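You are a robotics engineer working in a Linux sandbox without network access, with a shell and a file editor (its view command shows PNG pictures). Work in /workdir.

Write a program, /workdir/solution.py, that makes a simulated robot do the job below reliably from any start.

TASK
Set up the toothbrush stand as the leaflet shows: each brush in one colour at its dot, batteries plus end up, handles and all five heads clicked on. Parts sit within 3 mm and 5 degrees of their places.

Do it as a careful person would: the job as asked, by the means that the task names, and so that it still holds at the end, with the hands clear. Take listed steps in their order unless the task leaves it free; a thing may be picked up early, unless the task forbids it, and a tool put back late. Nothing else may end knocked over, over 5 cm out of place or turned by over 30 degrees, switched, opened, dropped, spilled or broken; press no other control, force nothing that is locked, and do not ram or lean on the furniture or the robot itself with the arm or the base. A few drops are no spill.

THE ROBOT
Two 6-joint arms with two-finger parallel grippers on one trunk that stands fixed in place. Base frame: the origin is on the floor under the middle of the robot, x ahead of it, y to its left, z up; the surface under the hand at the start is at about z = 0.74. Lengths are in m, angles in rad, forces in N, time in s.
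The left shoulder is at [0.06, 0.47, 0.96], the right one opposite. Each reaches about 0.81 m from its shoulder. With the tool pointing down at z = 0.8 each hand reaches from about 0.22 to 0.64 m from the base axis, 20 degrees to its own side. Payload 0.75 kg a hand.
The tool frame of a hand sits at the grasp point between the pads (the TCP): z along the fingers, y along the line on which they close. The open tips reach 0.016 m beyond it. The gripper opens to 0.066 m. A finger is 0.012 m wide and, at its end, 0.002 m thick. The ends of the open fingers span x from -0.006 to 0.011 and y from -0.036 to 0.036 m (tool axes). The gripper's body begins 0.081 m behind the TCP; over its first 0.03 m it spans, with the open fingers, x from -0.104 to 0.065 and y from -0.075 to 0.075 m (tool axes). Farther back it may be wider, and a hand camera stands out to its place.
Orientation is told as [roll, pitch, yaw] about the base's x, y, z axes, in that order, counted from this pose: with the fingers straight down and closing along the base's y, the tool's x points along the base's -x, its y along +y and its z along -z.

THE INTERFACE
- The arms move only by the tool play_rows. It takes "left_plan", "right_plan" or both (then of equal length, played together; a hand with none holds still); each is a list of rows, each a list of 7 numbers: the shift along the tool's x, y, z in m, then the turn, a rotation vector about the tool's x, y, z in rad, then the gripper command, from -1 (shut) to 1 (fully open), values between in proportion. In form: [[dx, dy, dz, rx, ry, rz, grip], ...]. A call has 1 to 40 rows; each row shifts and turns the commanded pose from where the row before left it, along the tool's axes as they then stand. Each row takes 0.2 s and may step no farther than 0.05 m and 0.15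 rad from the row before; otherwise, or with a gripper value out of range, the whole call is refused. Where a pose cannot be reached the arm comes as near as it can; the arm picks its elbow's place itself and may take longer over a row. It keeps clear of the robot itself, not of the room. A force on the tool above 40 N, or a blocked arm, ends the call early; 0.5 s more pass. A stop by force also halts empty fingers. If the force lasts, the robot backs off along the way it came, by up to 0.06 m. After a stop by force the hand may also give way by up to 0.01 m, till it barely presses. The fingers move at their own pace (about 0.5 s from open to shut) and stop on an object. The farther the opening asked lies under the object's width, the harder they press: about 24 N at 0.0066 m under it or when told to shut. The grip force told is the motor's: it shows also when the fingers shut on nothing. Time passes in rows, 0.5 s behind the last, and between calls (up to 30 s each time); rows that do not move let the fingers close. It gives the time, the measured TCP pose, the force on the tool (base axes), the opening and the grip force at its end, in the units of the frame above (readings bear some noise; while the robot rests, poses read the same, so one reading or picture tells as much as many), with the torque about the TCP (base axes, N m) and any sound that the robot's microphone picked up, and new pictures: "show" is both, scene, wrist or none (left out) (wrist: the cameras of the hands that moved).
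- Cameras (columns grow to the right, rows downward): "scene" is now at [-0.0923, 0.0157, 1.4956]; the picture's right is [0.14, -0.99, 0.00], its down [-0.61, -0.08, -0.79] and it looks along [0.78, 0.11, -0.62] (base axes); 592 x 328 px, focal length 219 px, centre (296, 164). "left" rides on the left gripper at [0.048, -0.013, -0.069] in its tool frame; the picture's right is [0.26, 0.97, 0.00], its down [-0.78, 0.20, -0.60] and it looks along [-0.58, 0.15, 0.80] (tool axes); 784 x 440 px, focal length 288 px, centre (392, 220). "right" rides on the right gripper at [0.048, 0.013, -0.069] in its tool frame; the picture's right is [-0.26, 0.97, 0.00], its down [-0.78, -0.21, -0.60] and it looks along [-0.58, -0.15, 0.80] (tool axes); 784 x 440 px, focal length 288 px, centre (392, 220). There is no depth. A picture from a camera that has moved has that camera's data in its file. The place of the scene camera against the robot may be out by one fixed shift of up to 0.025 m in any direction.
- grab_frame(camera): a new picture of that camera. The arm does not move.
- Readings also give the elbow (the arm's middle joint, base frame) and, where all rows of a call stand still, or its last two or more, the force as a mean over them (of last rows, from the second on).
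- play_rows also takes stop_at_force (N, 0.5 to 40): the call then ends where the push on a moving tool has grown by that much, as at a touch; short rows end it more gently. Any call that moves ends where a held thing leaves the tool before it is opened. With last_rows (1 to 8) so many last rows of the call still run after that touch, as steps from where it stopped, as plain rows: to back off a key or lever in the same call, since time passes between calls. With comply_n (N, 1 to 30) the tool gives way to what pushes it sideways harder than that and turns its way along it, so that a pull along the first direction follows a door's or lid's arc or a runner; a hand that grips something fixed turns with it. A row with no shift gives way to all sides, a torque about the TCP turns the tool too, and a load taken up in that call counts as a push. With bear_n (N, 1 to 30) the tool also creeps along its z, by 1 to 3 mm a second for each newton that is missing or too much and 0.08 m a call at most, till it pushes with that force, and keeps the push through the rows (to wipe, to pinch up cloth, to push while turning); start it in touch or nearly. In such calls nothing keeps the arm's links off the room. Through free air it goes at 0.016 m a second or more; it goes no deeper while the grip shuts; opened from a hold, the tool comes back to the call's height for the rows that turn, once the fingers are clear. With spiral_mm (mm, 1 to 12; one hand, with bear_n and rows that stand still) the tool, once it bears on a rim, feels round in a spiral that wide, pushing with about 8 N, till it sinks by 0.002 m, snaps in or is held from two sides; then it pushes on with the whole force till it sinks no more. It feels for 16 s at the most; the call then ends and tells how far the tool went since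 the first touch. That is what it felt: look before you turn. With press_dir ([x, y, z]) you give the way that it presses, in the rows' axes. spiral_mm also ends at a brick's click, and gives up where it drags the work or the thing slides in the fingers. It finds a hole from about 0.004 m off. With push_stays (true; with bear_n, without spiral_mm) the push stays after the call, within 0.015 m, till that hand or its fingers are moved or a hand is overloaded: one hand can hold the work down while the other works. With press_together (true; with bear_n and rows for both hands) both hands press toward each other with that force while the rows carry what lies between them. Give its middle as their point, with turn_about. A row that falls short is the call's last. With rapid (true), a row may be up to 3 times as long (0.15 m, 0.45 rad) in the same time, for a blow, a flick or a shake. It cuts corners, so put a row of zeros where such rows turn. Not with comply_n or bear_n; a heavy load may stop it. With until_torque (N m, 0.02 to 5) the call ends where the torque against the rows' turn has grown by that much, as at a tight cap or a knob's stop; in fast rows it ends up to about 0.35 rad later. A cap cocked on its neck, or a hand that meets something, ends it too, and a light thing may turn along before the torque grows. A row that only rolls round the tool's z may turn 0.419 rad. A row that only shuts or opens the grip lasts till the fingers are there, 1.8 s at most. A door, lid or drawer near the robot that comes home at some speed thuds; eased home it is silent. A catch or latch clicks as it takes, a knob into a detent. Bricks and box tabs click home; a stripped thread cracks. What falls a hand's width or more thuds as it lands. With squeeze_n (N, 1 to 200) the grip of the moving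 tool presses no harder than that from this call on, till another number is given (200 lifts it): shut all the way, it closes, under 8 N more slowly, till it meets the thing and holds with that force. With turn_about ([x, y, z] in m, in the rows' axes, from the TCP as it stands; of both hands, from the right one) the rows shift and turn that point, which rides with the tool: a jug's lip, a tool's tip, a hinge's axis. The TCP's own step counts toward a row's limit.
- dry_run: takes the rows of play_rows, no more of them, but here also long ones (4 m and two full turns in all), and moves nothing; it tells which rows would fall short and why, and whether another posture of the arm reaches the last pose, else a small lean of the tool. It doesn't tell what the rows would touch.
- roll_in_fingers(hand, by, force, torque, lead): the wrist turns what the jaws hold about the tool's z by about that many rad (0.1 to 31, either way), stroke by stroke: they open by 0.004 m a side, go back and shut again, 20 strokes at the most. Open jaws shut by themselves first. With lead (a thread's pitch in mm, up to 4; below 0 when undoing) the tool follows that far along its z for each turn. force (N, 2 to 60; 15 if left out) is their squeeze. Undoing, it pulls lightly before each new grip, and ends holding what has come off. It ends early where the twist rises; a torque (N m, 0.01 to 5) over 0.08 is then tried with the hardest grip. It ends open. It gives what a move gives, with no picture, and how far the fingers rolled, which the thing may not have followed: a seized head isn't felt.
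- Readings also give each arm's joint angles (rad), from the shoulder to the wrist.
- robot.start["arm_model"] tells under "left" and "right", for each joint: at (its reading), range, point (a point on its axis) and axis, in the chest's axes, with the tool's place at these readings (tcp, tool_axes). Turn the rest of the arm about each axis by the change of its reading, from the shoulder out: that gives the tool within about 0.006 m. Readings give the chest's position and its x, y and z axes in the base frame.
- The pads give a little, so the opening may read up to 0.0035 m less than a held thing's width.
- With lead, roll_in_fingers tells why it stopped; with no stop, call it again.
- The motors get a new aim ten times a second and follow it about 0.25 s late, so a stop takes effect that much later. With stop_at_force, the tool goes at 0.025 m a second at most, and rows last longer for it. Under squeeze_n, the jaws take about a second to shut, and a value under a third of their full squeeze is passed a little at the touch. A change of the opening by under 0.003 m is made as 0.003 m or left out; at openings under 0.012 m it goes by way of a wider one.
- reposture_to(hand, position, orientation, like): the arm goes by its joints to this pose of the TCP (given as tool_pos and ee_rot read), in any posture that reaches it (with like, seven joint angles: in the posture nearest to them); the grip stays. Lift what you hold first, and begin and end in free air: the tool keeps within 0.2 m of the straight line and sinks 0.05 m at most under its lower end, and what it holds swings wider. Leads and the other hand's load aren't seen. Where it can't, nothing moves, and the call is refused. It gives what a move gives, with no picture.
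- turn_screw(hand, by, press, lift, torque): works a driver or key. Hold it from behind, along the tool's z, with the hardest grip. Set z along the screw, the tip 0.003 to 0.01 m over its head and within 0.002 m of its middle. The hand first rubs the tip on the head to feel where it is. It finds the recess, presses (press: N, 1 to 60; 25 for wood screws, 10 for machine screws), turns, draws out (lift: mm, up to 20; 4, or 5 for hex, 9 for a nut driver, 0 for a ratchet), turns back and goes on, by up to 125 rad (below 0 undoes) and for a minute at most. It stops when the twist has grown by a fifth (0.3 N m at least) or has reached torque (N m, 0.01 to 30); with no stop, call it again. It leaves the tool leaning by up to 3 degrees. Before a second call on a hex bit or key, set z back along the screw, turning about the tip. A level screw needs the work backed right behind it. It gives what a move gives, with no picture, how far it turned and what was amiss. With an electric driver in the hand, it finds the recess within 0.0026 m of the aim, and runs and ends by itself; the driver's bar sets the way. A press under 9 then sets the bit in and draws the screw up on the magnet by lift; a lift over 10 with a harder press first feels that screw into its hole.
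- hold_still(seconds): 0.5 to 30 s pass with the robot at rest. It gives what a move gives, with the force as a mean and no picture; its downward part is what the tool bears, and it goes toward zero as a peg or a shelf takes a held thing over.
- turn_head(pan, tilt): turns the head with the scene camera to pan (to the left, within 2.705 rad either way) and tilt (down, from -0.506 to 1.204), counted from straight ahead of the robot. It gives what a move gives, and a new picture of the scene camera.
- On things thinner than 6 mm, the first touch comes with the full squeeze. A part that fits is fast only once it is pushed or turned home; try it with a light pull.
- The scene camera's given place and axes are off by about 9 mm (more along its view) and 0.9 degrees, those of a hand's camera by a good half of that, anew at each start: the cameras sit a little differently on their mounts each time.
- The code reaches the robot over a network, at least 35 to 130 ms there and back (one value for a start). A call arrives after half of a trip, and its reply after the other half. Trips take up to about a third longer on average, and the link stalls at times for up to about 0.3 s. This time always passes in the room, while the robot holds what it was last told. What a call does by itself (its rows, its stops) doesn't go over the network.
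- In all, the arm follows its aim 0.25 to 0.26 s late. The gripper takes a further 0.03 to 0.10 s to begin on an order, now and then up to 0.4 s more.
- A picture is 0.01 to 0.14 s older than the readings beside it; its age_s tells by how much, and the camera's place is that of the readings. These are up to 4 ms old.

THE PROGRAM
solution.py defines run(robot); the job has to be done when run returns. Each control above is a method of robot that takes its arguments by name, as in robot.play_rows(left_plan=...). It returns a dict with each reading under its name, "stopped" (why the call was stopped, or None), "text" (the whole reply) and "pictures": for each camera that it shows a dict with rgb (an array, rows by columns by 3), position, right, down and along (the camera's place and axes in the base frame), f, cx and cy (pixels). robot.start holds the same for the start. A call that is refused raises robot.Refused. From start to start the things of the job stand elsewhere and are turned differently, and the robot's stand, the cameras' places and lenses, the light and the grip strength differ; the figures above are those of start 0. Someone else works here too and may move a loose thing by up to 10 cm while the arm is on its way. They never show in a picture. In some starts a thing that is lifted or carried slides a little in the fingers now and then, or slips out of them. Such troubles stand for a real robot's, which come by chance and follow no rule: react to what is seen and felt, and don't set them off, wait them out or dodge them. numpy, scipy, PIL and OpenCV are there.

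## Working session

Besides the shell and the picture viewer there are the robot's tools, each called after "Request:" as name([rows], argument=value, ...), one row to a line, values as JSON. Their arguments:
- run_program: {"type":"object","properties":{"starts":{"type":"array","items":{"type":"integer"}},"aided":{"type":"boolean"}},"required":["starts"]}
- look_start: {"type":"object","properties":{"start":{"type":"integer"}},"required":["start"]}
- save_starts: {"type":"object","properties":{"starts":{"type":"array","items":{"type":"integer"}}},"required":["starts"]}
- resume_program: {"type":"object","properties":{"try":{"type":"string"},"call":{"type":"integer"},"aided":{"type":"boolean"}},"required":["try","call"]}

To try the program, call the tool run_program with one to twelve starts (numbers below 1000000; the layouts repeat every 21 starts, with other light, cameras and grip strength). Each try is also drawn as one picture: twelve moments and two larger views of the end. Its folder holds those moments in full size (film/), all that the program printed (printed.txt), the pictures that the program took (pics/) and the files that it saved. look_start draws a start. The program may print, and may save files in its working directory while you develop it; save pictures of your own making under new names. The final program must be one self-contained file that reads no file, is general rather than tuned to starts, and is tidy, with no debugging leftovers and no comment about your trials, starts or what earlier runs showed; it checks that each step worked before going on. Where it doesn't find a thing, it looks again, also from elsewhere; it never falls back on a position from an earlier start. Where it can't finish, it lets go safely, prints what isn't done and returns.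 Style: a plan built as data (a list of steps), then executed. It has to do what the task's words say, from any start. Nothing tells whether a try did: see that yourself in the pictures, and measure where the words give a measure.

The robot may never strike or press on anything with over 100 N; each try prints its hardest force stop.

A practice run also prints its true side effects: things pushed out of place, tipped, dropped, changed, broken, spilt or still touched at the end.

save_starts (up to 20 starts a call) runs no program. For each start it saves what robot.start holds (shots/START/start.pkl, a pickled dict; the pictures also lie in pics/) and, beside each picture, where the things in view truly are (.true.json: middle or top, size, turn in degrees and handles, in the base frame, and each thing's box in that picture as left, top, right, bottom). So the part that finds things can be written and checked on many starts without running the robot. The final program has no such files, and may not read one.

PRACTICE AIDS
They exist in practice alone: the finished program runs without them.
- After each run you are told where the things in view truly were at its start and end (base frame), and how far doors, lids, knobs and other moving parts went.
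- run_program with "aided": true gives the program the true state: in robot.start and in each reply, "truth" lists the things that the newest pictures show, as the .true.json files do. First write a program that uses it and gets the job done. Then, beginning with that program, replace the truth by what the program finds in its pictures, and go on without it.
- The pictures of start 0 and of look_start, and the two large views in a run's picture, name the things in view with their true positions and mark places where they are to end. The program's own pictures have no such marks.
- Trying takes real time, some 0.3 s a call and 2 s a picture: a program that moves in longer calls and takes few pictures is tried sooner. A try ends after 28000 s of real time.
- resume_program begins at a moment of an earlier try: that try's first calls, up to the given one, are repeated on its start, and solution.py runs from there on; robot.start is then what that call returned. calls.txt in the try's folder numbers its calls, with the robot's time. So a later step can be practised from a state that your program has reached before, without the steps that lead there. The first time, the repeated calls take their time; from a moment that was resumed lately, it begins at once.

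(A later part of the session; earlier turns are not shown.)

```bash
cd /workdir; cat src/90_job.py src/75_plan.py
```

```text
# ------------------------------------------------------------------- the job

class Job:
    """Carries out the plan."""

    def __init__(self, robot):
        self.place = Workplace(robot)
        self.eyes = Eyes(self.place)
        self.fitter = Fitter(self.place, self.eyes)
        self.tops, self.lost, self.undone, self.strokes = {}, [], [], 0
        self.chance = np.random.default_rng(0)

    def spots(self, part, avoid=()):
        """Poses on free parts of the table where a part can wait."""
        place, ground = self.place, self.eyes.table(0.02)
        points = ground.at(TABLE)[ground.open & self.eyes.on_table(ground)]
        things = [*place.things(part), *avoid]
        room = np.min([length(points[:, :2] - thing.middle[:2]) - thing.shape.high[:2].max()
                       if thing in place.parts and thing.upright
                       else thing.distance(points + Z * 0.005) for thing in things], axis=0)
        reach = np.array([length(points[:, :2] - hand.arm.shoulder[:2]) for hand in place.hands])
        spots, room = [], room - part.shape.high[:2].max()
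        halfway = np.maximum(length(points - part.middle), 0.13) + 0.3 * reach.min(0)
        for away in (reach.max(0), *np.maximum(np.abs(reach - 0.42), 0.08), halfway):
            merit = np.where(room > 0.025, np.minimum(room, 0.1) - away, -np.inf)
            for _ in range(3):
                if merit.max() > -np.inf:
                    spots.append(level(*points[merit.argmax()]))
                    merit[length(points - spots[-1][:3, 3]) < 0.08] = -np.inf
        return spots

    def carry_out(self, part, move):
        """Makes a move that ends on the table."""
        fallen = not part.upright
        self.fitter.pick(part, move)
        turned = yaw_of(move.grasp @ move.hand.hold) if move.grip.askew else 0
        self.fitter.set_down(move.hand, move.goal @ level(0, 0, 0, turned))
        part.tried.clear()
        if fallen:
            self.eyes.search(part, part.middle)

    def way_aside(self, part, avoid):
        """The move that puts a part out of the way, clear of some places."""
        grasps, things = Grasps(self.place, part), self.place.things(part)
        starts = grasps.costs(part.pose, things)
        move = min((grasps.join(starts, grasps.costs(spot, things), spot, range(len(AZIMUTHS)))
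                    for spot in self.spots(part, avoid)), key=lambda move: move.cost)
        if move.cost == np.inf:
            raise DeadEnd(f"the {part.name} cannot be moved out of the way")
        return move

    def in_the_way(self, part):
        """The loose parts that are worth moving to get at one."""
        grasps, things = Grasps(self.place, part), self.place.things(part)
        near = [other for other in things if other in self.place.parts and not other.seated
                and length(other.middle - part.middle) < 0.2]
        return min((group for size in range(3) for group in itertools.combinations(near, size)),
                   key=lambda group: 2 * len(group) + grasps.costs(
                       part.pose, [thing for thing in things if thing not in group]).min())

    def choose(self, parts, goal):
        """The part to move next and its moves: one of these parts, or one in their way."""
        for relay in (False, True):
            plans = [(part, Grasps(self.place, part).plan(goal, self.spots(part) if relay else []))
                     for part in parts]
            part, moves = min(plans, key=lambda plan: sum(move.cost for move in plan[1]))
            if moves[0].cost < 4 and not relay:
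                return part, moves
        if moves[0].cost > 4:
            for other in self.in_the_way(part):
                return other, [self.way_aside(other, [other.at(part.pose), other.at(other.pose)])]
        if sum(move.cost for move in moves) == np.inf:
            raise DeadEnd(f"no way to bring the {part.name} to its place")
        return part, moves

    def put_down(self, hand):
        """Sets whatever a hand holds on a free spot: upright if it can, else as it is held."""
        place, part = self.place, hand.load
        held = frame(rotation=(hand.tool @ hand.hold)[:3, :3])
        held = shifted(held, -Z * carry(held, part.shape.skin)[:, 2].min())
        for rest in (np.eye(4), held):
            goals = np.array([spot @ level(0, 0, 0, azimuth) @ rest
                              for spot in self.spots(part) for azimuth in AZIMUTHS])
            tools = shifted(goals @ invert(hand.hold), Z * HOVER)
            gaps = place.clearance(tools, gripper_balls(hand.width + 2 * JAW_MARGIN), place.things())
            merit = np.where(gaps > 0, np.minimum(hand.arm.leeway(tools), 0.3 + gaps), 0)
            if merit.max() > 0.03:
                break
        self.fitter.set_down(hand, goals[(merit + self.chance.uniform(0, 0.01, len(merit))).argmax()])

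    def free_hands(self):
        """After trouble: backs the hands out, puts down what they hold and parks them."""
        for hand in sorted(self.place.hands, key=lambda hand: hand.parked):
            if not hand.parked:
                with contextlib.suppress(OutOfReach):
                    hand.relax()
                with contextlib.suppress(OutOfReach):
                    way = Z if hand.load else -hand.goal[:3, 2]
                    hand.slide(shifted(hand.goal, 0.04 * way), 0.006)
                if hand.load:
                    self.fitter.feel_load(hand)
                    self.put_down(hand)
                self.place.park(hand)
        return True

    def keep_at(self, action, *arguments):
        """Does something, tidying up and trying again when it goes wrong."""
        failures = []
        while len(failures) < 6:
            try:
                if failures or any(hand.load for hand in self.place.hands):
                    self.free_hands()
                while self.lost:
                    self.eyes.search(self.lost[-1].thing, self.lost.pop().where)
                if any(action(*arguments) for _ in range(10)):
                    return
                raise DeadEnd("it came to no end")
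            except Exception as trouble:
                TROUBLE(trouble)
                failures.append(trouble)
                if isinstance(trouble, DeadEnd):
                    break
                if isinstance(trouble, Lost):
                    self.lost.append(trouble)
        raise failures[-1]

    def slide_stand(self):
        """Makes one stroke of sliding the stand; true if none is needed."""
        place, slider = self.place, Slider(self.place)
        drag = slider.plan(0.3 + 0.25 * self.strokes)
        print("drag", round(slider.cost, 1), drag.end / [1, 1, DEG], [(s[0][:2], len(s[1])) for s in drag.strokes], [t.name for t in drag.swept])
        self.strokes += 1
        if not drag.strokes or self.strokes > 8:
            return True
        lane = [place.stand.at(pose) for _, poses in drag.strokes for pose in poses]
        for part in drag.swept:
            self.carry_out(part, self.way_aside(part, lane))
        _, hand, grasp = slider.hold(drag.strokes[0], place.things(place.stand))
        self.lost.append(Lost(place.stand, None))
        self.fitter.pull_stand(hand, grasp, *drag.strokes[0])
        self.eyes.search(self.lost.pop().thing, None)
        print(" found", place.stand.pose[:2, 3], yaw_of(place.stand.pose) / DEG)
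        return False

    def do(self, step):
        """Brings a step's part one move nearer to its seat; true once it sits there."""
        place, fitter = self.place, self.fitter
        base = place.stand if step.base == "stand" else self.tops.get((step.base, step.socket))
        if base is None:
            raise DeadEnd(f"its {step.base} is not in place")
        goal = base.pose @ step.seat
        parts = [part for part in place.parts if part.kind == step.kind and not part.seated
                 and (part.colour not in COLOURS or part.colour == step.socket)]
        if all(part.pose is None for part in parts):
            self.eyes.search(parts[0], None)
        parts = [part for part in parts if part.pose is not None]
        if step.kind in TURNED and not parts[0].carrier:
            fitter.orient(parts[0])
        part, moves = self.choose(parts, goal)
        print("STEP", step.kind, step.socket, part.name, [(m.hand.side, round(float(m.cost), 1), round(np.degrees(np.arccos(-m.grasp[2, 2]))), round(m.width / MM)) for m in moves], CLOCK())
        move = moves[0]
        if len(moves) > 1 or part not in parts:
            self.carry_out(part, move)
            return False
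        fitter.pick(part, move)
        if not fitter.insert(move.hand, base, step, move.goal):
            self.undone.append(f"the {part.name} at the {step.socket} socket did not click")
        fitter.release(move.hand)
        place.seat(part, goal)
        part.tried.clear()
        if not fitter.stayed(move.hand, part):
            if self.eyes.finds(part, part.middle):
                return False
            place.seat(part, goal)
            self.undone.append(f"the {part.name} was not seen in its place")
        self.tops[step.kind, step.socket] = part
        TRUTH(move.hand, part, place.stand)
        return True

    def straighten(self, part):
        """Turns a part in its seat if it is askew; true once it faces the front."""
        skew = self.fitter.skew(part)
        if abs(skew) < 3 * DEG:
            return True
        goal, grasps = part.pose, Grasps(self.place, part)
        costs = grasps.costs(goal, self.place.things(part), seated=True)
        move = grasps.join(costs, costs, goal, [0])
        if move.cost == np.inf:
            raise DeadEnd("it cannot be gripped again")
        print("TWIST")
        part.pose = goal @ level(0, 0, 0, skew)
        self.fitter.twist(part, move)
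        return False

    def get_bearings(self):
        """Calibrates the arms and maps the table."""
        place = self.place
        for hand in place.hands:
            place.park(hand, directly=True)
        self.eyes.first_glance()
        print(self.eyes.survey(self.eyes.calibrate(), place.fixtures + place.parts), [p.name for p in place.parts if p.pose is None or not p.upright])

    def attempt(self, name, action, *arguments):
        """Keeps at something; notes it as not done if it fails for good."""
        try:
            self.keep_at(action, *arguments)
        except Exception as trouble:
            self.undone.append(f"{name}: {trouble}")

    def run(self):
        self.get_bearings()
        self.attempt("sliding the stand", self.slide_stand)
        for step in PLAN:
            SAVE(self, step)
            self.attempt(f"{step.kind} at the {step.socket} socket", self.do, step)
            if part := self.tops.get((step.facing, step.socket)):
                self.attempt(f"turning the {part.name} to the front", self.straighten, part)
        self.attempt("clearing the hands", self.free_hands)


def run(robot):
    job = Job(robot)
    try:
        job.run()
    except Exception as trouble:
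        job.undone.append(f"the rest of the job: {trouble}")
    for line in job.undone:
        print("Not done:", line)


# ----------------------------------------------------------------- the plan

@dataclass
class Step:
    """One part onto its base (the stand, or the last part of a kind in that socket).

    Heights are in mm: z is that of the part's foot on the base; it has to come
    from higher by depth, and its fit is close over the last entry of that.
    Facing is the kind of part in that socket whose turn is checked afterwards.
    """
    kind: str
    socket: str
    base: str
    z: float
    depth: float
    entry: float
    clicks: bool = False
    y: float = 0
    facing: str = None

    @property
    def seat(self):
        x = SOCKET_X[self.socket] if self.base == "stand" else 0
        return level(x * MM, self.y * MM, self.z * MM)


PLAN = [*(Step("case", colour, "stand", 10, 17, 17) for colour in COLOURS),
        *(Step("battery", colour, "case", 8, 36, 36) for colour in COLOURS),
        *(Step("handle", colour, "case", 36, 22, 8, True, facing="handle") for colour in COLOURS),
        *(Step("ring", colour, "handle", 82, 26, 7, facing="handle") for colour in COLOURS),
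        *(Step("head", colour, "handle", 90, 18, 18, clicks=True) for colour in COLOURS),
        *(Step("head", "hood", "stand", 22, 16.5, 16.5, clicks=True, y=y) for y in (PEG_Y, -PEG_Y)),
        Step("hood", "hood", "stand", 22, 72, 5),
        Step("tube", "tube", "stand", 16, 11, 11, facing="tube"),
        Step("cup", "cup", "stand", 20, 7, 7)]


def finished(stand):
    """Each step's part as it will stand in the end."""
    parts, tops, result = kit(), {}, []
    for step in PLAN:
        part = next(part for part in parts if part.kind == step.kind and part.pose is None)
        part.pose = tops.get((step.base, step.socket), stand.pose) @ step.seat
        tops[step.kind, step.socket] = part.pose
        result.append(part)
    return result
```

```bash
cd /workdir; cat src/70_grasps.py src/78_slide.py; cat tools/t38.py tools/t18.py tools/dbg.py
```

```text
# ---------------------------------------------------------- choosing grasps

PINCH = np.array([3.7, 0, 10]) * MM
FINGERTIP = np.array([3.7, 0, 15.7]) * MM
TILTS = np.array([-45, -30, -15, 0, 8, 16, 24, 32, 40, 48, 56]) * DEG
AZIMUTHS = np.arange(0, 360, 11.25) * DEG
JAW_MARGIN = 5 * MM


@dataclass
class Grip:
    """Where to pinch a part, in mm and degrees, and what speaks against it.

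    Flats take the tool at an azimuth, which repeats with a period, or askew by up to
    some angle.  A grip that is short of the part's axis only serves to fetch it.
    """
    height: float
    width: float
    azimuth: float = None
    period: float = 180
    askew: float = 0
    short: float = 0
    cost: float = 0


GRIPS = {"case": [Grip(30, 26)],
         "battery": [Grip(47, 14.3), Grip(30, 14.3, cost=0.3), Grip(30, 14.3, short=3, cost=2)],
         "handle": [Grip(68, 24)],
         "ring": [Grip(7.7, 21.6)],
         "head": [Grip(22, 13, 22.5, 45), Grip(36, 9.7, cost=0.6), Grip(48, 7.8, cost=1),
                  Grip(20, 13, short=3, cost=2)],
         "hood": [Grip(70, 40, 90), Grip(74, 56, 90, askew=34, short=12, cost=0.3)],
         "tube": [Grip(98, 10, 0), Grip(32, 26, 22.5, 45, cost=0.3)],
         "cup": [Grip(64, 55.9), Grip(74, 56.8, cost=0.3)]}
RELAY = {"head": 3.0, "ring": 1.0, "tube": 0.1}
SQUEEZE = {"hood": 14, "tube": 18, "cup": 13}


@dataclass
class Move:
    """One hand takes a part by a grasp (the tool in the part's frame) to a pose."""
    hand: Hand
    grasp: np.ndarray
    grip: Grip
    goal: np.ndarray
    cost: float

    @property
    def width(self):
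        return self.grip.width * MM


def stand_off(shape, grasp):
    """The move back along the fingers that takes the tool well clear of a part."""
    skin = localise(grasp, shape.skin)
    between = np.abs(skin[:, 0] - PINCH[0]) < 0.03
    return frame(Z * (skin[between, 2].min(initial=0) - 0.028))


@functools.cache
def ways_to_hold(kind):
    """By grip, tilt and azimuth: the tool in a part's frame, its stand-off, how awkward it is."""
    part, grips = next(part for part in kit() if part.kind == kind).at(np.eye(4)), GRIPS[kind]
    tools = np.array([[[
        level(0, 0, 0, azimuth) @ tool_pose((-grip.short * MM, 0, grip.height * MM), 0, tilt)
        @ frame(-PINCH) for azimuth in AZIMUTHS] for tilt in TILTS] for grip in grips])
    backs = np.array([tool @ stand_off(part.shape, tool) for tool in tools.reshape(-1, 4, 4)])
    awkward = np.zeros(tools.shape[:3])
    for number, grip in enumerate(grips):
        gaps = Workplace.clearance(tools[number].reshape(-1, 4, 4),
                                   gripper_balls(grip.width * MM, 0.004), [part], table=False)
        fits = gaps.reshape(len(TILTS), -1) > -1.5 * MM
        leaning = ((TILTS - 16 * DEG) / (50 * DEG)) ** 2 + 0.5 * (TILTS < 0)
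        if kind in ("ring", "head", "cup"):
            leaning += 1.5 * ramp(TILTS, 30 * DEG, 50 * DEG)
        awkward[number] = grip.cost + leaning[:, None]
        if grip.azimuth is not None:
            skew = np.abs(wrap(AZIMUTHS / DEG - grip.azimuth, grip.period))
            fits &= skew < grip.askew + 1
            awkward[number] += skew / 30
        awkward[number][~fits] = np.inf
    return tools, backs.reshape(tools.shape), awkward


class Grasps:
    """Rates all ways to hold a part, by hand, grip, tilt and azimuth."""

    def __init__(self, place, part):
        self.place, self.part, self.grips = place, part, GRIPS[part.kind]
        self.tools, self.backs, awkward = ways_to_hold(part.kind)
        self.own = np.array([awkward] * 2)
        for move in part.tried:
            alike = (self.tools[..., :3, :3] * move.grasp[:3, :3]).sum((-1, -2)) > 2.8
            self.own[place.hands.index(move.hand)] += 0.4 * alike

    def costs(self, pose, things, seated=False):
        """What it costs to have the part in a pose, for every way to hold it."""
        costs = np.full(self.own.shape, np.inf)
        things = [thing for thing in things
                  if length(thing.middle - pose[:3, 3]) < thing.shape.radius + 0.3]
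        depth = max(step.depth for step in PLAN if step.kind == self.part.kind) * MM * seated
        for side, hand in enumerate(self.place.hands):
            for number, grip in enumerate(self.grips):
                live = np.isfinite(self.own[side, number])
                if grip.short and seated:
                    continue
                tools, backs = pose @ self.tools[number][live], pose @ self.backs[number][live]
                leeway = np.min([hand.arm.leeway(poses) + spare for poses, spare in (
                    (tools, 0), (shifted(tools, Z * 0.04), 0), (backs, 0.09),
                    (shifted(tools, Z * (depth + 0.015)), 0.09))], axis=0)
                live[live] = leeway > 0.03
                tools, leeway = tools[leeway > 0.03], leeway[leeway > 0.03]
                if not len(tools):
                    continue
                balls = gripper_balls(grip.width * MM + 2 * JAW_MARGIN)
                gaps = self.place.clearance(tools, balls, things)
                for shift in [*(Z * np.array([[0.02], [0.045], [0.075]])),
                              *(-tools[:, :3, 2] * np.array([[[0.02]], [[0.045]]]))]:
                    free = gaps > 0
                    gaps[free] = np.minimum(gaps[free], self.place.clearance(
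                        shifted(tools, shift)[free], balls, things))
                cost = (2.5 * ramp(gaps, 12 * MM, 0) ** 2 + 1.5 * ramp(leeway, 0.3, 0) ** 2
                        + self.own[side, number][live])
                costs[side, number][live] = np.where(gaps > 0.5 * MM, cost, np.inf)
        return costs

    def join(self, starts, ends, goal, turns):
        """The cheapest move between two cost tables, the goal turned by any of some steps."""
        totals = np.array([starts + np.roll(ends, -steps, axis=-1) for steps in turns])
        choice, side, *way = np.unravel_index(totals.argmin(), totals.shape)
        return Move(self.place.hands[side], self.tools[tuple(way)], self.grips[way[0]],
                    goal @ level(0, 0, 0, AZIMUTHS[turns[choice]]), totals.min())

    def turns(self):
        """The azimuth steps by which the part may be turned without a difference."""
        count = len(AZIMUTHS)
        return (range(count) if self.part.kind in ROUND
                else (0, count // 2) if self.part.kind == "hood" else (0,))

    def plan(self, goal, spots):
        """The moves that bring the part to a goal: directly, or by way of one of the spots."""
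        things, anyhow = self.place.things(self.part), range(len(AZIMUTHS))
        starts, ends = self.costs(self.part.pose, things), self.costs(goal, things, True)
        best = [self.join(starts, ends, goal, self.turns())]
        for spot in spots if best[0].cost > 4 else ():
            middles = self.costs(spot, things)
            for steps in (0,) if self.part.kind in ROUND else anyhow:
                there = np.roll(middles, -steps, axis=-1)
                moves = [self.join(starts, there, spot @ level(0, 0, 0, AZIMUTHS[steps]),
                                   anyhow if self.part.kind in ROUND else (0,)),
                         self.join(there, ends, goal, self.turns())]
                if sum(move.cost for move in moves) + 1 < sum(move.cost for move in best):
                    best = moves
        return best


# --------------------------------------------------------- sliding the stand

# Walls of the stand that the jaws can pinch: x, y, the tool's azimuth, width
# and how deep the fingertips go (mm and degrees).
WALLS = [(-128, 0, 90, 32, 8), (-17.5, 0, 90, 31, 8), (181.4, 0, 90, 18, 6),
         (146, 34.6, 0, 16.5, 6), (146, -34.6, 0, 16.5, 6)]
WALL_MARGIN = 8 * MM
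FRICTION_RADIUS = 0.14
STRIDE = 0.02
STROKE_COST = 0.25


@dataclass
class Drag:
    """Strokes that slide the stand, each as (wall, its poses on the way)."""
    cost: float
    end: np.ndarray
    strokes: list
    swept: frozenset


def levels(places):
    """Poses on the table for rows of (x, y, yaw)."""
    poses = np.zeros((*places.shape[:-1], 4, 4)) + np.eye(4)
    cos, sin = np.cos(places[..., 2]), np.sin(places[..., 2])
    poses[..., :2, :2] = np.stack([cos, -sin, sin, cos], -1).reshape(*cos.shape, 2, 2)
    poses[..., :2, 3], poses[..., 2, 3] = places[..., :2], TABLE
    return poses


def wall_grasps(wall):
    x, y, azimuth, _, depth = wall
    return np.array([tool_pose(np.array([x, y, STAND_TOP - depth + 2.5 * np.sin(tilt * DEG)]) * MM,
                               (azimuth + flip) * DEG, tilt * DEG) @ frame(-FINGERTIP)
                     for tilt in (12, 0, 24) for flip in (0, 180)])


class Slider:
    """Finds where the stand has to be for the hands to do all steps, and a way there."""

    def __init__(self, place):
        self.place, self.rated = place, {}
        self.grasps = {part.kind: Grasps(place, part) for part in kit()}

    def stretch(self, pose):
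        """A quick measure of how far the arms have to reach with the stand in a pose."""
        far = {name: [length(carry(pose, X * x * MM)[:2] - hand.arm.shoulder[:2])
                      for hand in self.place.hands] for name, x in SOCKET_X.items()}
        over = [min(far["tube"]) - 0.58, min(far["cup"]) - 0.62, min(far["hood"]) - 0.58,
                *(far[colour][0] - 0.68 for colour in COLOURS),
                *(far[colour][1] - 0.69 for colour in COLOURS)]
        return 12 * np.maximum(over, 0).sum()

    def trouble(self, pose):
        """What the steps would cost beyond the usual with the stand in a pose."""
        stand = self.place.stand.at(pose)
        parts, total = finished(stand), 0
        fixtures = [stand, *(thing for thing in self.place.things() if thing.kind == "leaflet")]
        for number in (18, 17, 19, 16, 12, 14, 0, 2, 6, 8, 9, 11):
            part = parts[number]
            costs = self.grasps[part.kind].costs(part.pose, fixtures + parts[:number], True)
            costs = costs.reshape(2, -1).min(1)
            sources = [other.middle for other in self.place.things() if other.kind == part.kind]
            nearer = int(np.mean(sources, axis=0)[1] < 0.1) if sources else 0
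            total += max(0, min(costs[nearer], costs.min() + RELAY.get(part.kind, 0.2)) - 0.6)
            if total > 9:
                break
        return total

    def strokes(self, drag):
        """The drags that are one straight pull on one wall longer."""
        things = self.place.things(self.place.stand)
        outlines = [carry(thing.pose, thing.shape.skin[thing.shape.skin[:, 2] < 0.05][::4]
                          if thing.upright else thing.shape.skin[::4]) for thing in things]
        ways = np.array([turn(Z * angle * DEG)[:2, 0] for angle in range(0, 360, 15)])
        for wall in WALLS:
            places, path = np.tile(drag.end, (len(ways), 1)), []
            for _ in range(9):
                path.append(places)
                arm = levels(places)[:, :2, :2] @ np.array(wall[:2]) * MM
                spin = ((arm[:, 0] * ways[:, 1] - arm[:, 1] * ways[:, 0])
                        / (FRICTION_RADIUS ** 2 + (arm ** 2).sum(1)))
                places = places + STRIDE * np.c_[ways - spin[:, None] * arm[:, ::-1] * [-1, 1], spin]
            path = np.stack(path, 1)
            poses = levels(path)
            tools = poses[:, :, None] @ wall_grasps(wall)
            reached = np.array([hand.arm.leeway(tools.reshape(-1, 4, 4)).reshape(tools.shape[:3])
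                                for hand in self.place.hands]) > 0.15
            fine = np.logical_and.accumulate(reached, axis=2)
            fine = fine.any((0, 3)) & (path[..., 0] - 0.19 * np.abs(np.cos(path[..., 2])) > 0.2)
            fine &= path[..., 0] > 0.35
            hits = []
            for thing, outline in zip(things, outlines):
                local = (outline[:, :2] - path[:, :, None, :2]) @ poses[:, :, :2, :2]
                gaps = length(np.maximum(np.abs(local) - STAND.high[:2], 0)).min(-1)
                hits.append(np.logical_or.accumulate(gaps < np.minimum(gaps[:, :1] - MM, 0.016), 1))
                if thing.kind in ("board", "leaflet"):
                    fine &= ~hits[-1]
            for way, count in zip(*np.nonzero(np.logical_and.accumulate(fine, axis=1))):
                swept = drag.swept | {thing for thing, hit in zip(things, hits) if hit[way, count]}
                if count > 1:
                    yield Drag(drag.cost + STROKE_COST + 0.04 * count + 0.4 * len(swept - drag.swept),
                               path[way, count], [*drag.strokes, (wall, poses[way, :count + 1])],
                               swept)

    def hold(self, stroke, things):
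        """The hand and grasp that clear the things best during a stroke, with the gap."""
        wall, poses = stroke
        best, balls = (-1, None, None), gripper_balls(wall[3] * MM + 2 * WALL_MARGIN)
        for hand, grasp in itertools.product(self.place.hands, wall_grasps(wall)):
            tools = poses @ grasp
            if hand.arm.leeway(tools).min() > 0.15:
                tools = np.array([*tools, *shifted(tools[[0, -1]], Z * 0.04)])
                gap = min(self.place.clearance(tools, balls, things, table=False).min(), 0.02)
                if gap > best[0]:
                    best = (gap, hand, grasp)
        return best

    def plan(self, gain):
        """The best drag of up to three strokes; none unless it is better by some gain."""
        stand = self.place.stand
        start = Drag(0, np.r_[stand.pose[:2, 3], yaw_of(stand.pose)], [], frozenset())
        cells, fresh = {None: start}, [start]
        best, rated = (self.trouble(stand.pose) - gain, start), 0

        def promise(drag):
            return drag.cost + self.stretch(levels(drag.end))

        for _ in range(3):
            grown, fresh = {}, [drag for drag in fresh if drag.cost + STROKE_COST < best[0]]
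            for drag in (longer for drag in fresh for longer in self.strokes(drag)):
                cell = tuple(np.round(drag.end / (0.03, 0.03, 10 * DEG)))
                if cell not in cells or drag.cost < cells[cell].cost:
                    cells[cell] = grown[cell] = drag
            fresh = sorted(grown.values(), key=promise)[:120:3]
        for drag in sorted(cells.values(), key=promise):
            if drag.cost >= best[0]:
                continue
            fixed = [thing for thing in self.place.things(stand) if thing not in drag.swept]
            if all(self.hold(stroke, fixed)[0] > 0.008 for stroke in drag.strokes):
                best = min(best, (drag.cost + self.trouble(levels(drag.end)), drag),
                           key=lambda choice: choice[0])
                rated += 1
                if rated > (25 if best[0] < 6 else 80):
                    break
        self.cost = best[0]
        return best[1]
from dbg import *
import sys
def ended(run,s):
    r=Replay(run);job=Job(Stub(s));w=job.place;job.eyes.table_top=np.array([[.2,-.7],[.9,-.7],[.9,.8],[.2,.8]],np.float32)
    pool=w.fixtures+w.parts
    for n,p in r.extra[0]:
        t=next(t for t in pool if t.name==n and t.pose is None);t.pose=p;t.carrier=None;t.seat=None
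    for t in w.parts:
        if t.pose is not None and STAND.distance(localise(w.stand.pose,t.middle)*[1,1,0]+Z*.01)<0:w.seat(t,t.pose)
    return job,w
if __name__=='__main__':
    job,w=ended('029_start51',9);cup=[p for p in w.parts if p.kind=='cup'][0];g=Grasps(w,cup);th=w.things(cup);goal=w.stand.pose@PLAN[-1].seat
    print(cup.pose[:3,3],goal[:3,3],yaw_of(w.stand.pose)/DEG)
    def show(n,c):print(n,[[ (int(TILTS[t]/DEG),int(np.isfinite(c[s,:,t]).sum())) for t in range(len(TILTS)) if np.isfinite(c[s,:,t]).any()] for s in (0,1)])
    st=g.costs(cup.pose,th);show('start',st);show('goal',g.costs(goal,th,True))
    for sp in job.spots(cup):show(sp[:2,3],g.costs(sp,th))
from dbg import *
import sys
for s in map(int,sys.argv[1:]):
    w=world(s);t0=time.time();job=Job(Stub(s));job.place=job.eyes.place=w
    job.eyes.table_top=np.array([[.2,-.7],[.9,-.7],[.9,.8],[.2,.8]],np.float32)
    for p in w.parts:
        if p.pose is None:
            b=w.peg_board if p.kind=='ring' else None
            if b:p.pose=b.pose@RING_POSTS[COLOURS[::-1].index(p.colour)]
    w.leaflet.pose=level(.78,w.stand.pose[1,3]*.5,TABLE,-np.pi/2)
    d=Slider(w).plan(.3);out=[f"{s} yaw {yaw_of(w.stand.pose)/DEG:.0f} drag{len(d.strokes)} to {d.end/[1,1,DEG]} swept {[t.name for t in d.swept]} {time.time()-t0:.0f}s"]
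    def carry_out(part,move):part.pose=move.goal;out.append('aside '+part.name+' '+describe(move))
    job.carry_out=carry_out
    try:
        for p in d.swept:carry_out(p,job.way_aside(p,[w.stand.at(q) for _,P in d.strokes for q in P]))
    except Trouble as t:out.append(str(t))
    w.stand.pose=levels(d.end);line=[]
    for st,fin in zip(PLAN,finished(w.stand)):
        P=[p for p in w.parts if p.kind==st.kind and not p.seated and (p.colour not in COLOURS or p.colour==st.socket) and p.pose is not None]
        if not P:line.append(st.kind+':unknown');continue
        try:
            while True:
                part,m=job.choose(P,fin.pose)
                if part in P:break
                carry_out(part,m[0])
        except Trouble as t:line.append(st.kind+' FAIL '+str(t));part=P[0];m=[]
        if len(m)>1 or (m and m[0].cost>2.5):line.append(f"{st.kind}/{st.socket}:"+'+'.join(describe(x) for x in m))
        part.pose,part.carrier=fin.pose,w.stand
    print(*out,'\n    ',*line,f'{time.time()-t0:.0f}s',flush=True)
from sol import *
import json,pickle,time,glob
np.set_printoptions(precision=2,suppress=True,linewidth=190)
MOUNT0={'left':frame([0.0478,-0.0128,-0.0697],turn([-0.5436,-0.4187,1.2645])),'right':frame([0.0478,0.0128,-0.0697],turn([-0.4485,-0.5825,1.7595]))}
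OFF={'left':np.array([13.93,7.22,1.53,-25.42,14.93,33.08])*1e-3,'right':np.array([30.83,-3.47,-2.36,-75.26,-20.06,29.41])*1e-3}
MO={'left':np.array([-2.41,-5.92,4.3,7.03,-4.31,1.94])*1e-3,'right':np.array([-0.03,-0.71,1.73,-1.4,-1.3,1.19])*1e-3}
SH={'left':np.array([2.08,-.99,2.4])*1e-3,'right':np.array([-.14,0,-4.87])*1e-3}
def told(d): return frame(d['position'],Rotation.from_matrix(np.array([d['right'],d['down'],d['along']]).T).as_matrix())
def load17(n,run='010_start17'):
    h=n.split('_')[1];d=json.load(open(f'/workdir/runs/{run}/pics/{n}.json'));d['rgb']=cv2.imread(f'/workdir/runs/{run}/pics/{n}.png')[...,::-1]
    a=Arm(h);T=shifted(a.tool(a.joints(told(d)@invert(MOUNT0[h]))+OFF[h]),SH[h]);v=View(d,T@nudged(MOUNT0[h],MO[h]),np.ones(3)*195);v.hide_fingers(T,.066);v.tool=T;return v
def draw(v,fits,sc=3,box=None,pad=20,flip=True,gain=190,size=None):
    im=np.clip((v.raw/v.white)[...,::-1]*gain*1.2,0,255).astype('u1');im[v.free==0]=im[v.free==0]//2+np.array([50,0,50],'u1')
    if not isinstance(fits,list):fits=[fits]
    O=[(f,o) for f in fits for o in f.outlines if o.view is v]
    if box is None:
        u=np.vstack([v.pixels(carry(f.pose,o.points)) for f,o in O]+[np.zeros((0,2))])
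        box=(0,0,im.shape[1],im.shape[0]) if not len(u) else (*np.maximum(u.min(0)-pad,0).astype(int),*np.minimum(u.max(0)+pad,im.shape[1::-1]).astype(int))
    x0,y0,x1,y1=box
    if size:sc=min(size[0]/(x1-x0),size[1]/(y1-y0))
    im=cv2.resize(im[y0:y1,x0:x1],None,fx=sc,fy=sc,interpolation=cv2.INTER_CUBIC)
    P=lambda u:tuple(np.round((u-[x0,y0]+.5)*sc-.5).astype(int))
    for f,o in O:
        u=v.pixels(carry(f.pose,o.points));e=o.misfit(f.pose)[0]
        for a,b,w,r in zip(u,o.found,o.weight,e):
            if w>.3:cv2.line(im,P(a),P(b),(0,255,255))
            cv2.circle(im,P(a),1,(0,255,0) if w>.3 and abs(r)<1.3 else (0,0,255),-1)
    return im[::-1,::-1].copy() if flip else im
def label(im,t,y=12):
    cv2.putText(im,t,(3,y),0,.42,(0,0,0),3);cv2.putText(im,t,(3,y),0,.42,(255,255,255),1);return im
def sheet(ims,out='a',W=1600):
    rows=[[]]
    for i in ims:
        if sum(j.shape[1] for j in rows[-1])+i.shape[1]>W and rows[-1]:rows.append([])
        rows[-1].append(i)
    R=[]
    for r in rows:
        H=max(i.shape[0] for i in r);R.append(np.hstack([cv2.copyMakeBorder(i,0,H-i.shape[0],0,0,0) for i in r]))
    W=max(r.shape[1] for r in R);cv2.imwrite(f'/workdir/view/{out}.png',np.vstack([cv2.copyMakeBorder(r,0,0,0,W-r.shape[1],0) for r in R]))
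class Lazy(dict):
    def __init__(s,d,f):super().__init__(d);s.f=f
    def __missing__(s,k):
        if k!='rgb':raise KeyError(k)
        return cv2.imread(s.f)[...,::-1].copy()
class Replay:
    Refused=KeyError
    def __init__(s,run):
        s.start,s.calls,s.extra=pickle.load(open(glob.glob(f'/workdir/runs/{run}/log.pkl')[0],'rb'));s.shots=[];last=s.start;s.truth={}
        F=iter(sorted(glob.glob(f'/workdir/runs/{run}/pics/*.png'),key=lambda f:int(f.split('/')[-1].split('_')[0]))[3:])
        for i,(n,k,r) in enumerate(s.calls):
            for c,p in (r.get('pictures') or {}).items():
                if 'rgb' not in p:r['pictures'][c]=Lazy(p,next(F))
        for i,(n,k,r) in enumerate(s.calls):
            if n=='grab_frame':s.shots.append((k['camera'],last,r,i))
            else:last=r
        for r in[s.start]+[c[2] for c in s.calls]:
            for t in r.get('truth') or []:s.truth[(t['name'],tuple(t['centre']))]=t
    def grab_frame(s,camera):return s.cur
    def turn_head(s,**k):return [c[2] for c in s.calls if c[0]=='turn_head'][0]
    def view(s,w,i):
        c,last,r,_=s.shots[i];h=w.hands[c=='right'];h.reply=last;s.cur=r;return h.look()
def recal(r,n=20):
    w=Workplace(r);e=Eyes(w);e.first_glance();it=iter(range(999));lf=w.look_from
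    w.look_from=lambda h,t:r.view(w,next(it));e.calibration.telling=lambda h,tools,p,c:tools[:sum(s[0]==h.side for s in r.shots[:n])]
    V=e.calibrate();return w,e,V
def report(w,r,first=True):
    out=[];T=list(r.truth.values());st=[t for t in T if 'stand' in t['name']][0];off=w.stand.pose[:2,3]-st['centre'][:2]
    for p in w.parts:
        if p.pose is None:out.append('MISSING '+p.name);continue
        c=[t for t in T if (p.kind in t['name'] and (p.colour not in COLOURS or p.colour in t['name']) and 'board' not in t['name'] and (p.kind!='battery' or t['name']=='battery'))]
        if not c:continue
        t=min(c,key=lambda t:length(p.middle-t['centre']));d=(p.middle-t['centre']-np.r_[off,0])*1e3;dy=0 if p.kind in ROUND else wrap(yaw_of(p.pose)/DEG-t['yaw'],180 if p.kind=='hood' else 360)
        if (length(d)>7 or abs(dy)>5 or p.upright!=(t['tilt']<10)) and not(p.kind=='head' and len(c)<5 and length(d)>30):out.append(f"{p.name} {d.round()} yaw{dy:.0f} up{p.upright}")
    return out
def cached(run,n=24):
    import os
    f=f'/tmp/cal_{run}.pkl';r=Replay(run)
    if not os.path.exists(f):
        w,e,V=recal(r,n);pickle.dump((e.calibration.errors,e.calibration.places,[h.white for h in w.hands],w.leaflet.pose),open(f,'wb'))
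    er,pl,wh,lf=pickle.load(open(f,'rb'));w=Workplace(r);e=Eyes(w);e.calibration.errors=er;e.calibration.places=pl;w.stand.pose=e.calibration.place;w.leaflet.pose=lf
    for h,x,a in zip(w.hands,er,wh):h.arm.offsets=x[:6].copy();h.mount=nudged(CAMERA_MOUNT[h.side],x[6:]);h.white=a
    return r,w,e,[r.view(w,i) for i in range(len(r.shots))]
def hsb(rgb):
    red,green,blue=np.moveaxis(rgb,-1,0);total=red+green+blue+0.08
    warm,yellow=(red-(green+blue)/2)/total,0.866*(green-blue)/total
    return np.stack([(np.degrees(np.arctan2(yellow,warm))+80)%360-80,np.hypot(warm,yellow),rgb.max(-1)],-1)
def truething(w,t):
    n=t['name'];k=[p for p in w.parts if p.kind in n and (p.colour not in COLOURS or p.colour in n) and (p.kind!='battery' or n=='battery')]
    if not k or 'board' in n:return None
    p=k[0];R=level(0,0,0,t['yaw']*DEG);return p.at(shifted(R,np.array(t['centre'])-carry(R,p.shape.middle)))
class Stub:
    Refused=KeyError
    def __init__(s,n):s.start=pickle.load(open(f'/workdir/shots/{n}/start.pkl','rb'))
def truths(s):
    T={}
    for c in['scene','left','right']:
        for t in json.load(open(f'/workdir/shots/{s}/pics/000_{c}.true.json'))['things']:T[(t['name'],tuple(t['centre']))]=t
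    return list(T.values())
def world(s):
    w=Workplace(Stub(s));T=truths(s);L=lambda t,z=TABLE:level(*t['centre'][:2],z,t['yaw']*DEG)
    w.stand.pose=L([t for t in T if 'stand' in t['name']][0]);w.leaflet.pose=level(.75,w.stand.pose[1,3]*.5,TABLE,-np.pi/2)
    for t in T:
        x=truething(w,t)
        if x and x.kind!='head':
            p=[p for p in w.parts if p.name==x.name and p.pose is None][0];p.pose=x.pose
            if t['tilt']>45:
                q=resting_poses(p,True)[2];p.pose=shifted(q,np.r_[t['centre'][:2],TABLE]-carry(q,p.shape.middle)*[1,1,0])
    def mid(k):
        P=[p.pose for p in w.parts if p.kind==k and p.pose is not None];return np.mean([p[:3,3] for p in P],0),yaw_of(P[0]),len(P)
    c,y,n=mid('handle');w.handle_board.pose=level(*c[:2],TABLE,y)@level(0,-.058,0)
    c,y,n2=mid('ring');w.peg_board.pose=level(*c[:2],TABLE,y+np.pi)@level(0,.028,0)
    for h,peg in zip([p for p in w.parts if p.kind=='head'],HEAD_PEGS):h.pose=w.peg_board.pose@peg
    return w
def topview(w,S=290,txt=''):
    im=np.full((int(.75*S),int(1.35*S),3),255,'u1');px=lambda p:np.c_[(.75-p[:,1])*S,(.9-p[:,0])*S].astype(np.int32)
    for y in(.47,-.47):cv2.circle(im,tuple(px(np.array([[.06,y]]))[0].tolist()),int(.6*S),(200,200,200),1)
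    C=dict(pink=(200,100,255),green=(0,160,0),blue=(255,0,0),yellow=(0,200,230),red=(0,0,255),clear=(255,200,100),wood=(150,210,230),white=(170,170,170))
    for t in w.things():
        cv2.fillConvexPoly(im,cv2.convexHull(px(carry(t.pose,t.shape.skin))),C[t.colour])
        if t.kind=='stand':
            for k,x in SOCKET_X.items():cv2.circle(im,tuple(px(carry(t.pose,np.array([[x*MM,-.015,0]])))[0].tolist()),3,C.get(k,(0,0,0)),-1)
    cv2.rectangle(im,(0,0),im.shape[1::-1],(0,0,0),1);return label(im,txt)
def describe(m):
    z=m.grasp[:3,2];T=m.goal@m.grasp
    return f"{m.hand.side[0].upper()}{np.degrees(np.arccos(-z[2]))*(1 if m.grasp[2,0]<.01 else -1):.0f}@{np.degrees(np.arctan2(-T[0,1],T[1,1])):.0f}w{m.width*1e3:.0f}={m.cost:.1f}"
def noted(run,only=None):
    r=Replay(run);K={p.name:p for p in kit()};K.update({t.name:t for t in Workplace(r).fixtures});out={}
    for tag,name,i,pose,tool,op,white,fp in r.extra[1]:
        if only is not None and i not in only:continue
        if i not in out:
            v=View(list(r.calls[i][2]['pictures'].values())[0],pose,white);v.tool=tool;v.opening=op;v.hide_fingers(tool,op);v.reply=r.calls[i][2];out[i]=(v,[])
        out[i][1].append((tag,K[name].at(fp)))
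    return r,out
def refit(v,L,reach=3):return [fit(t,[v],doubt(1e-3,1e-3),reach,[u for _,u in L]) for _,t in L]
```

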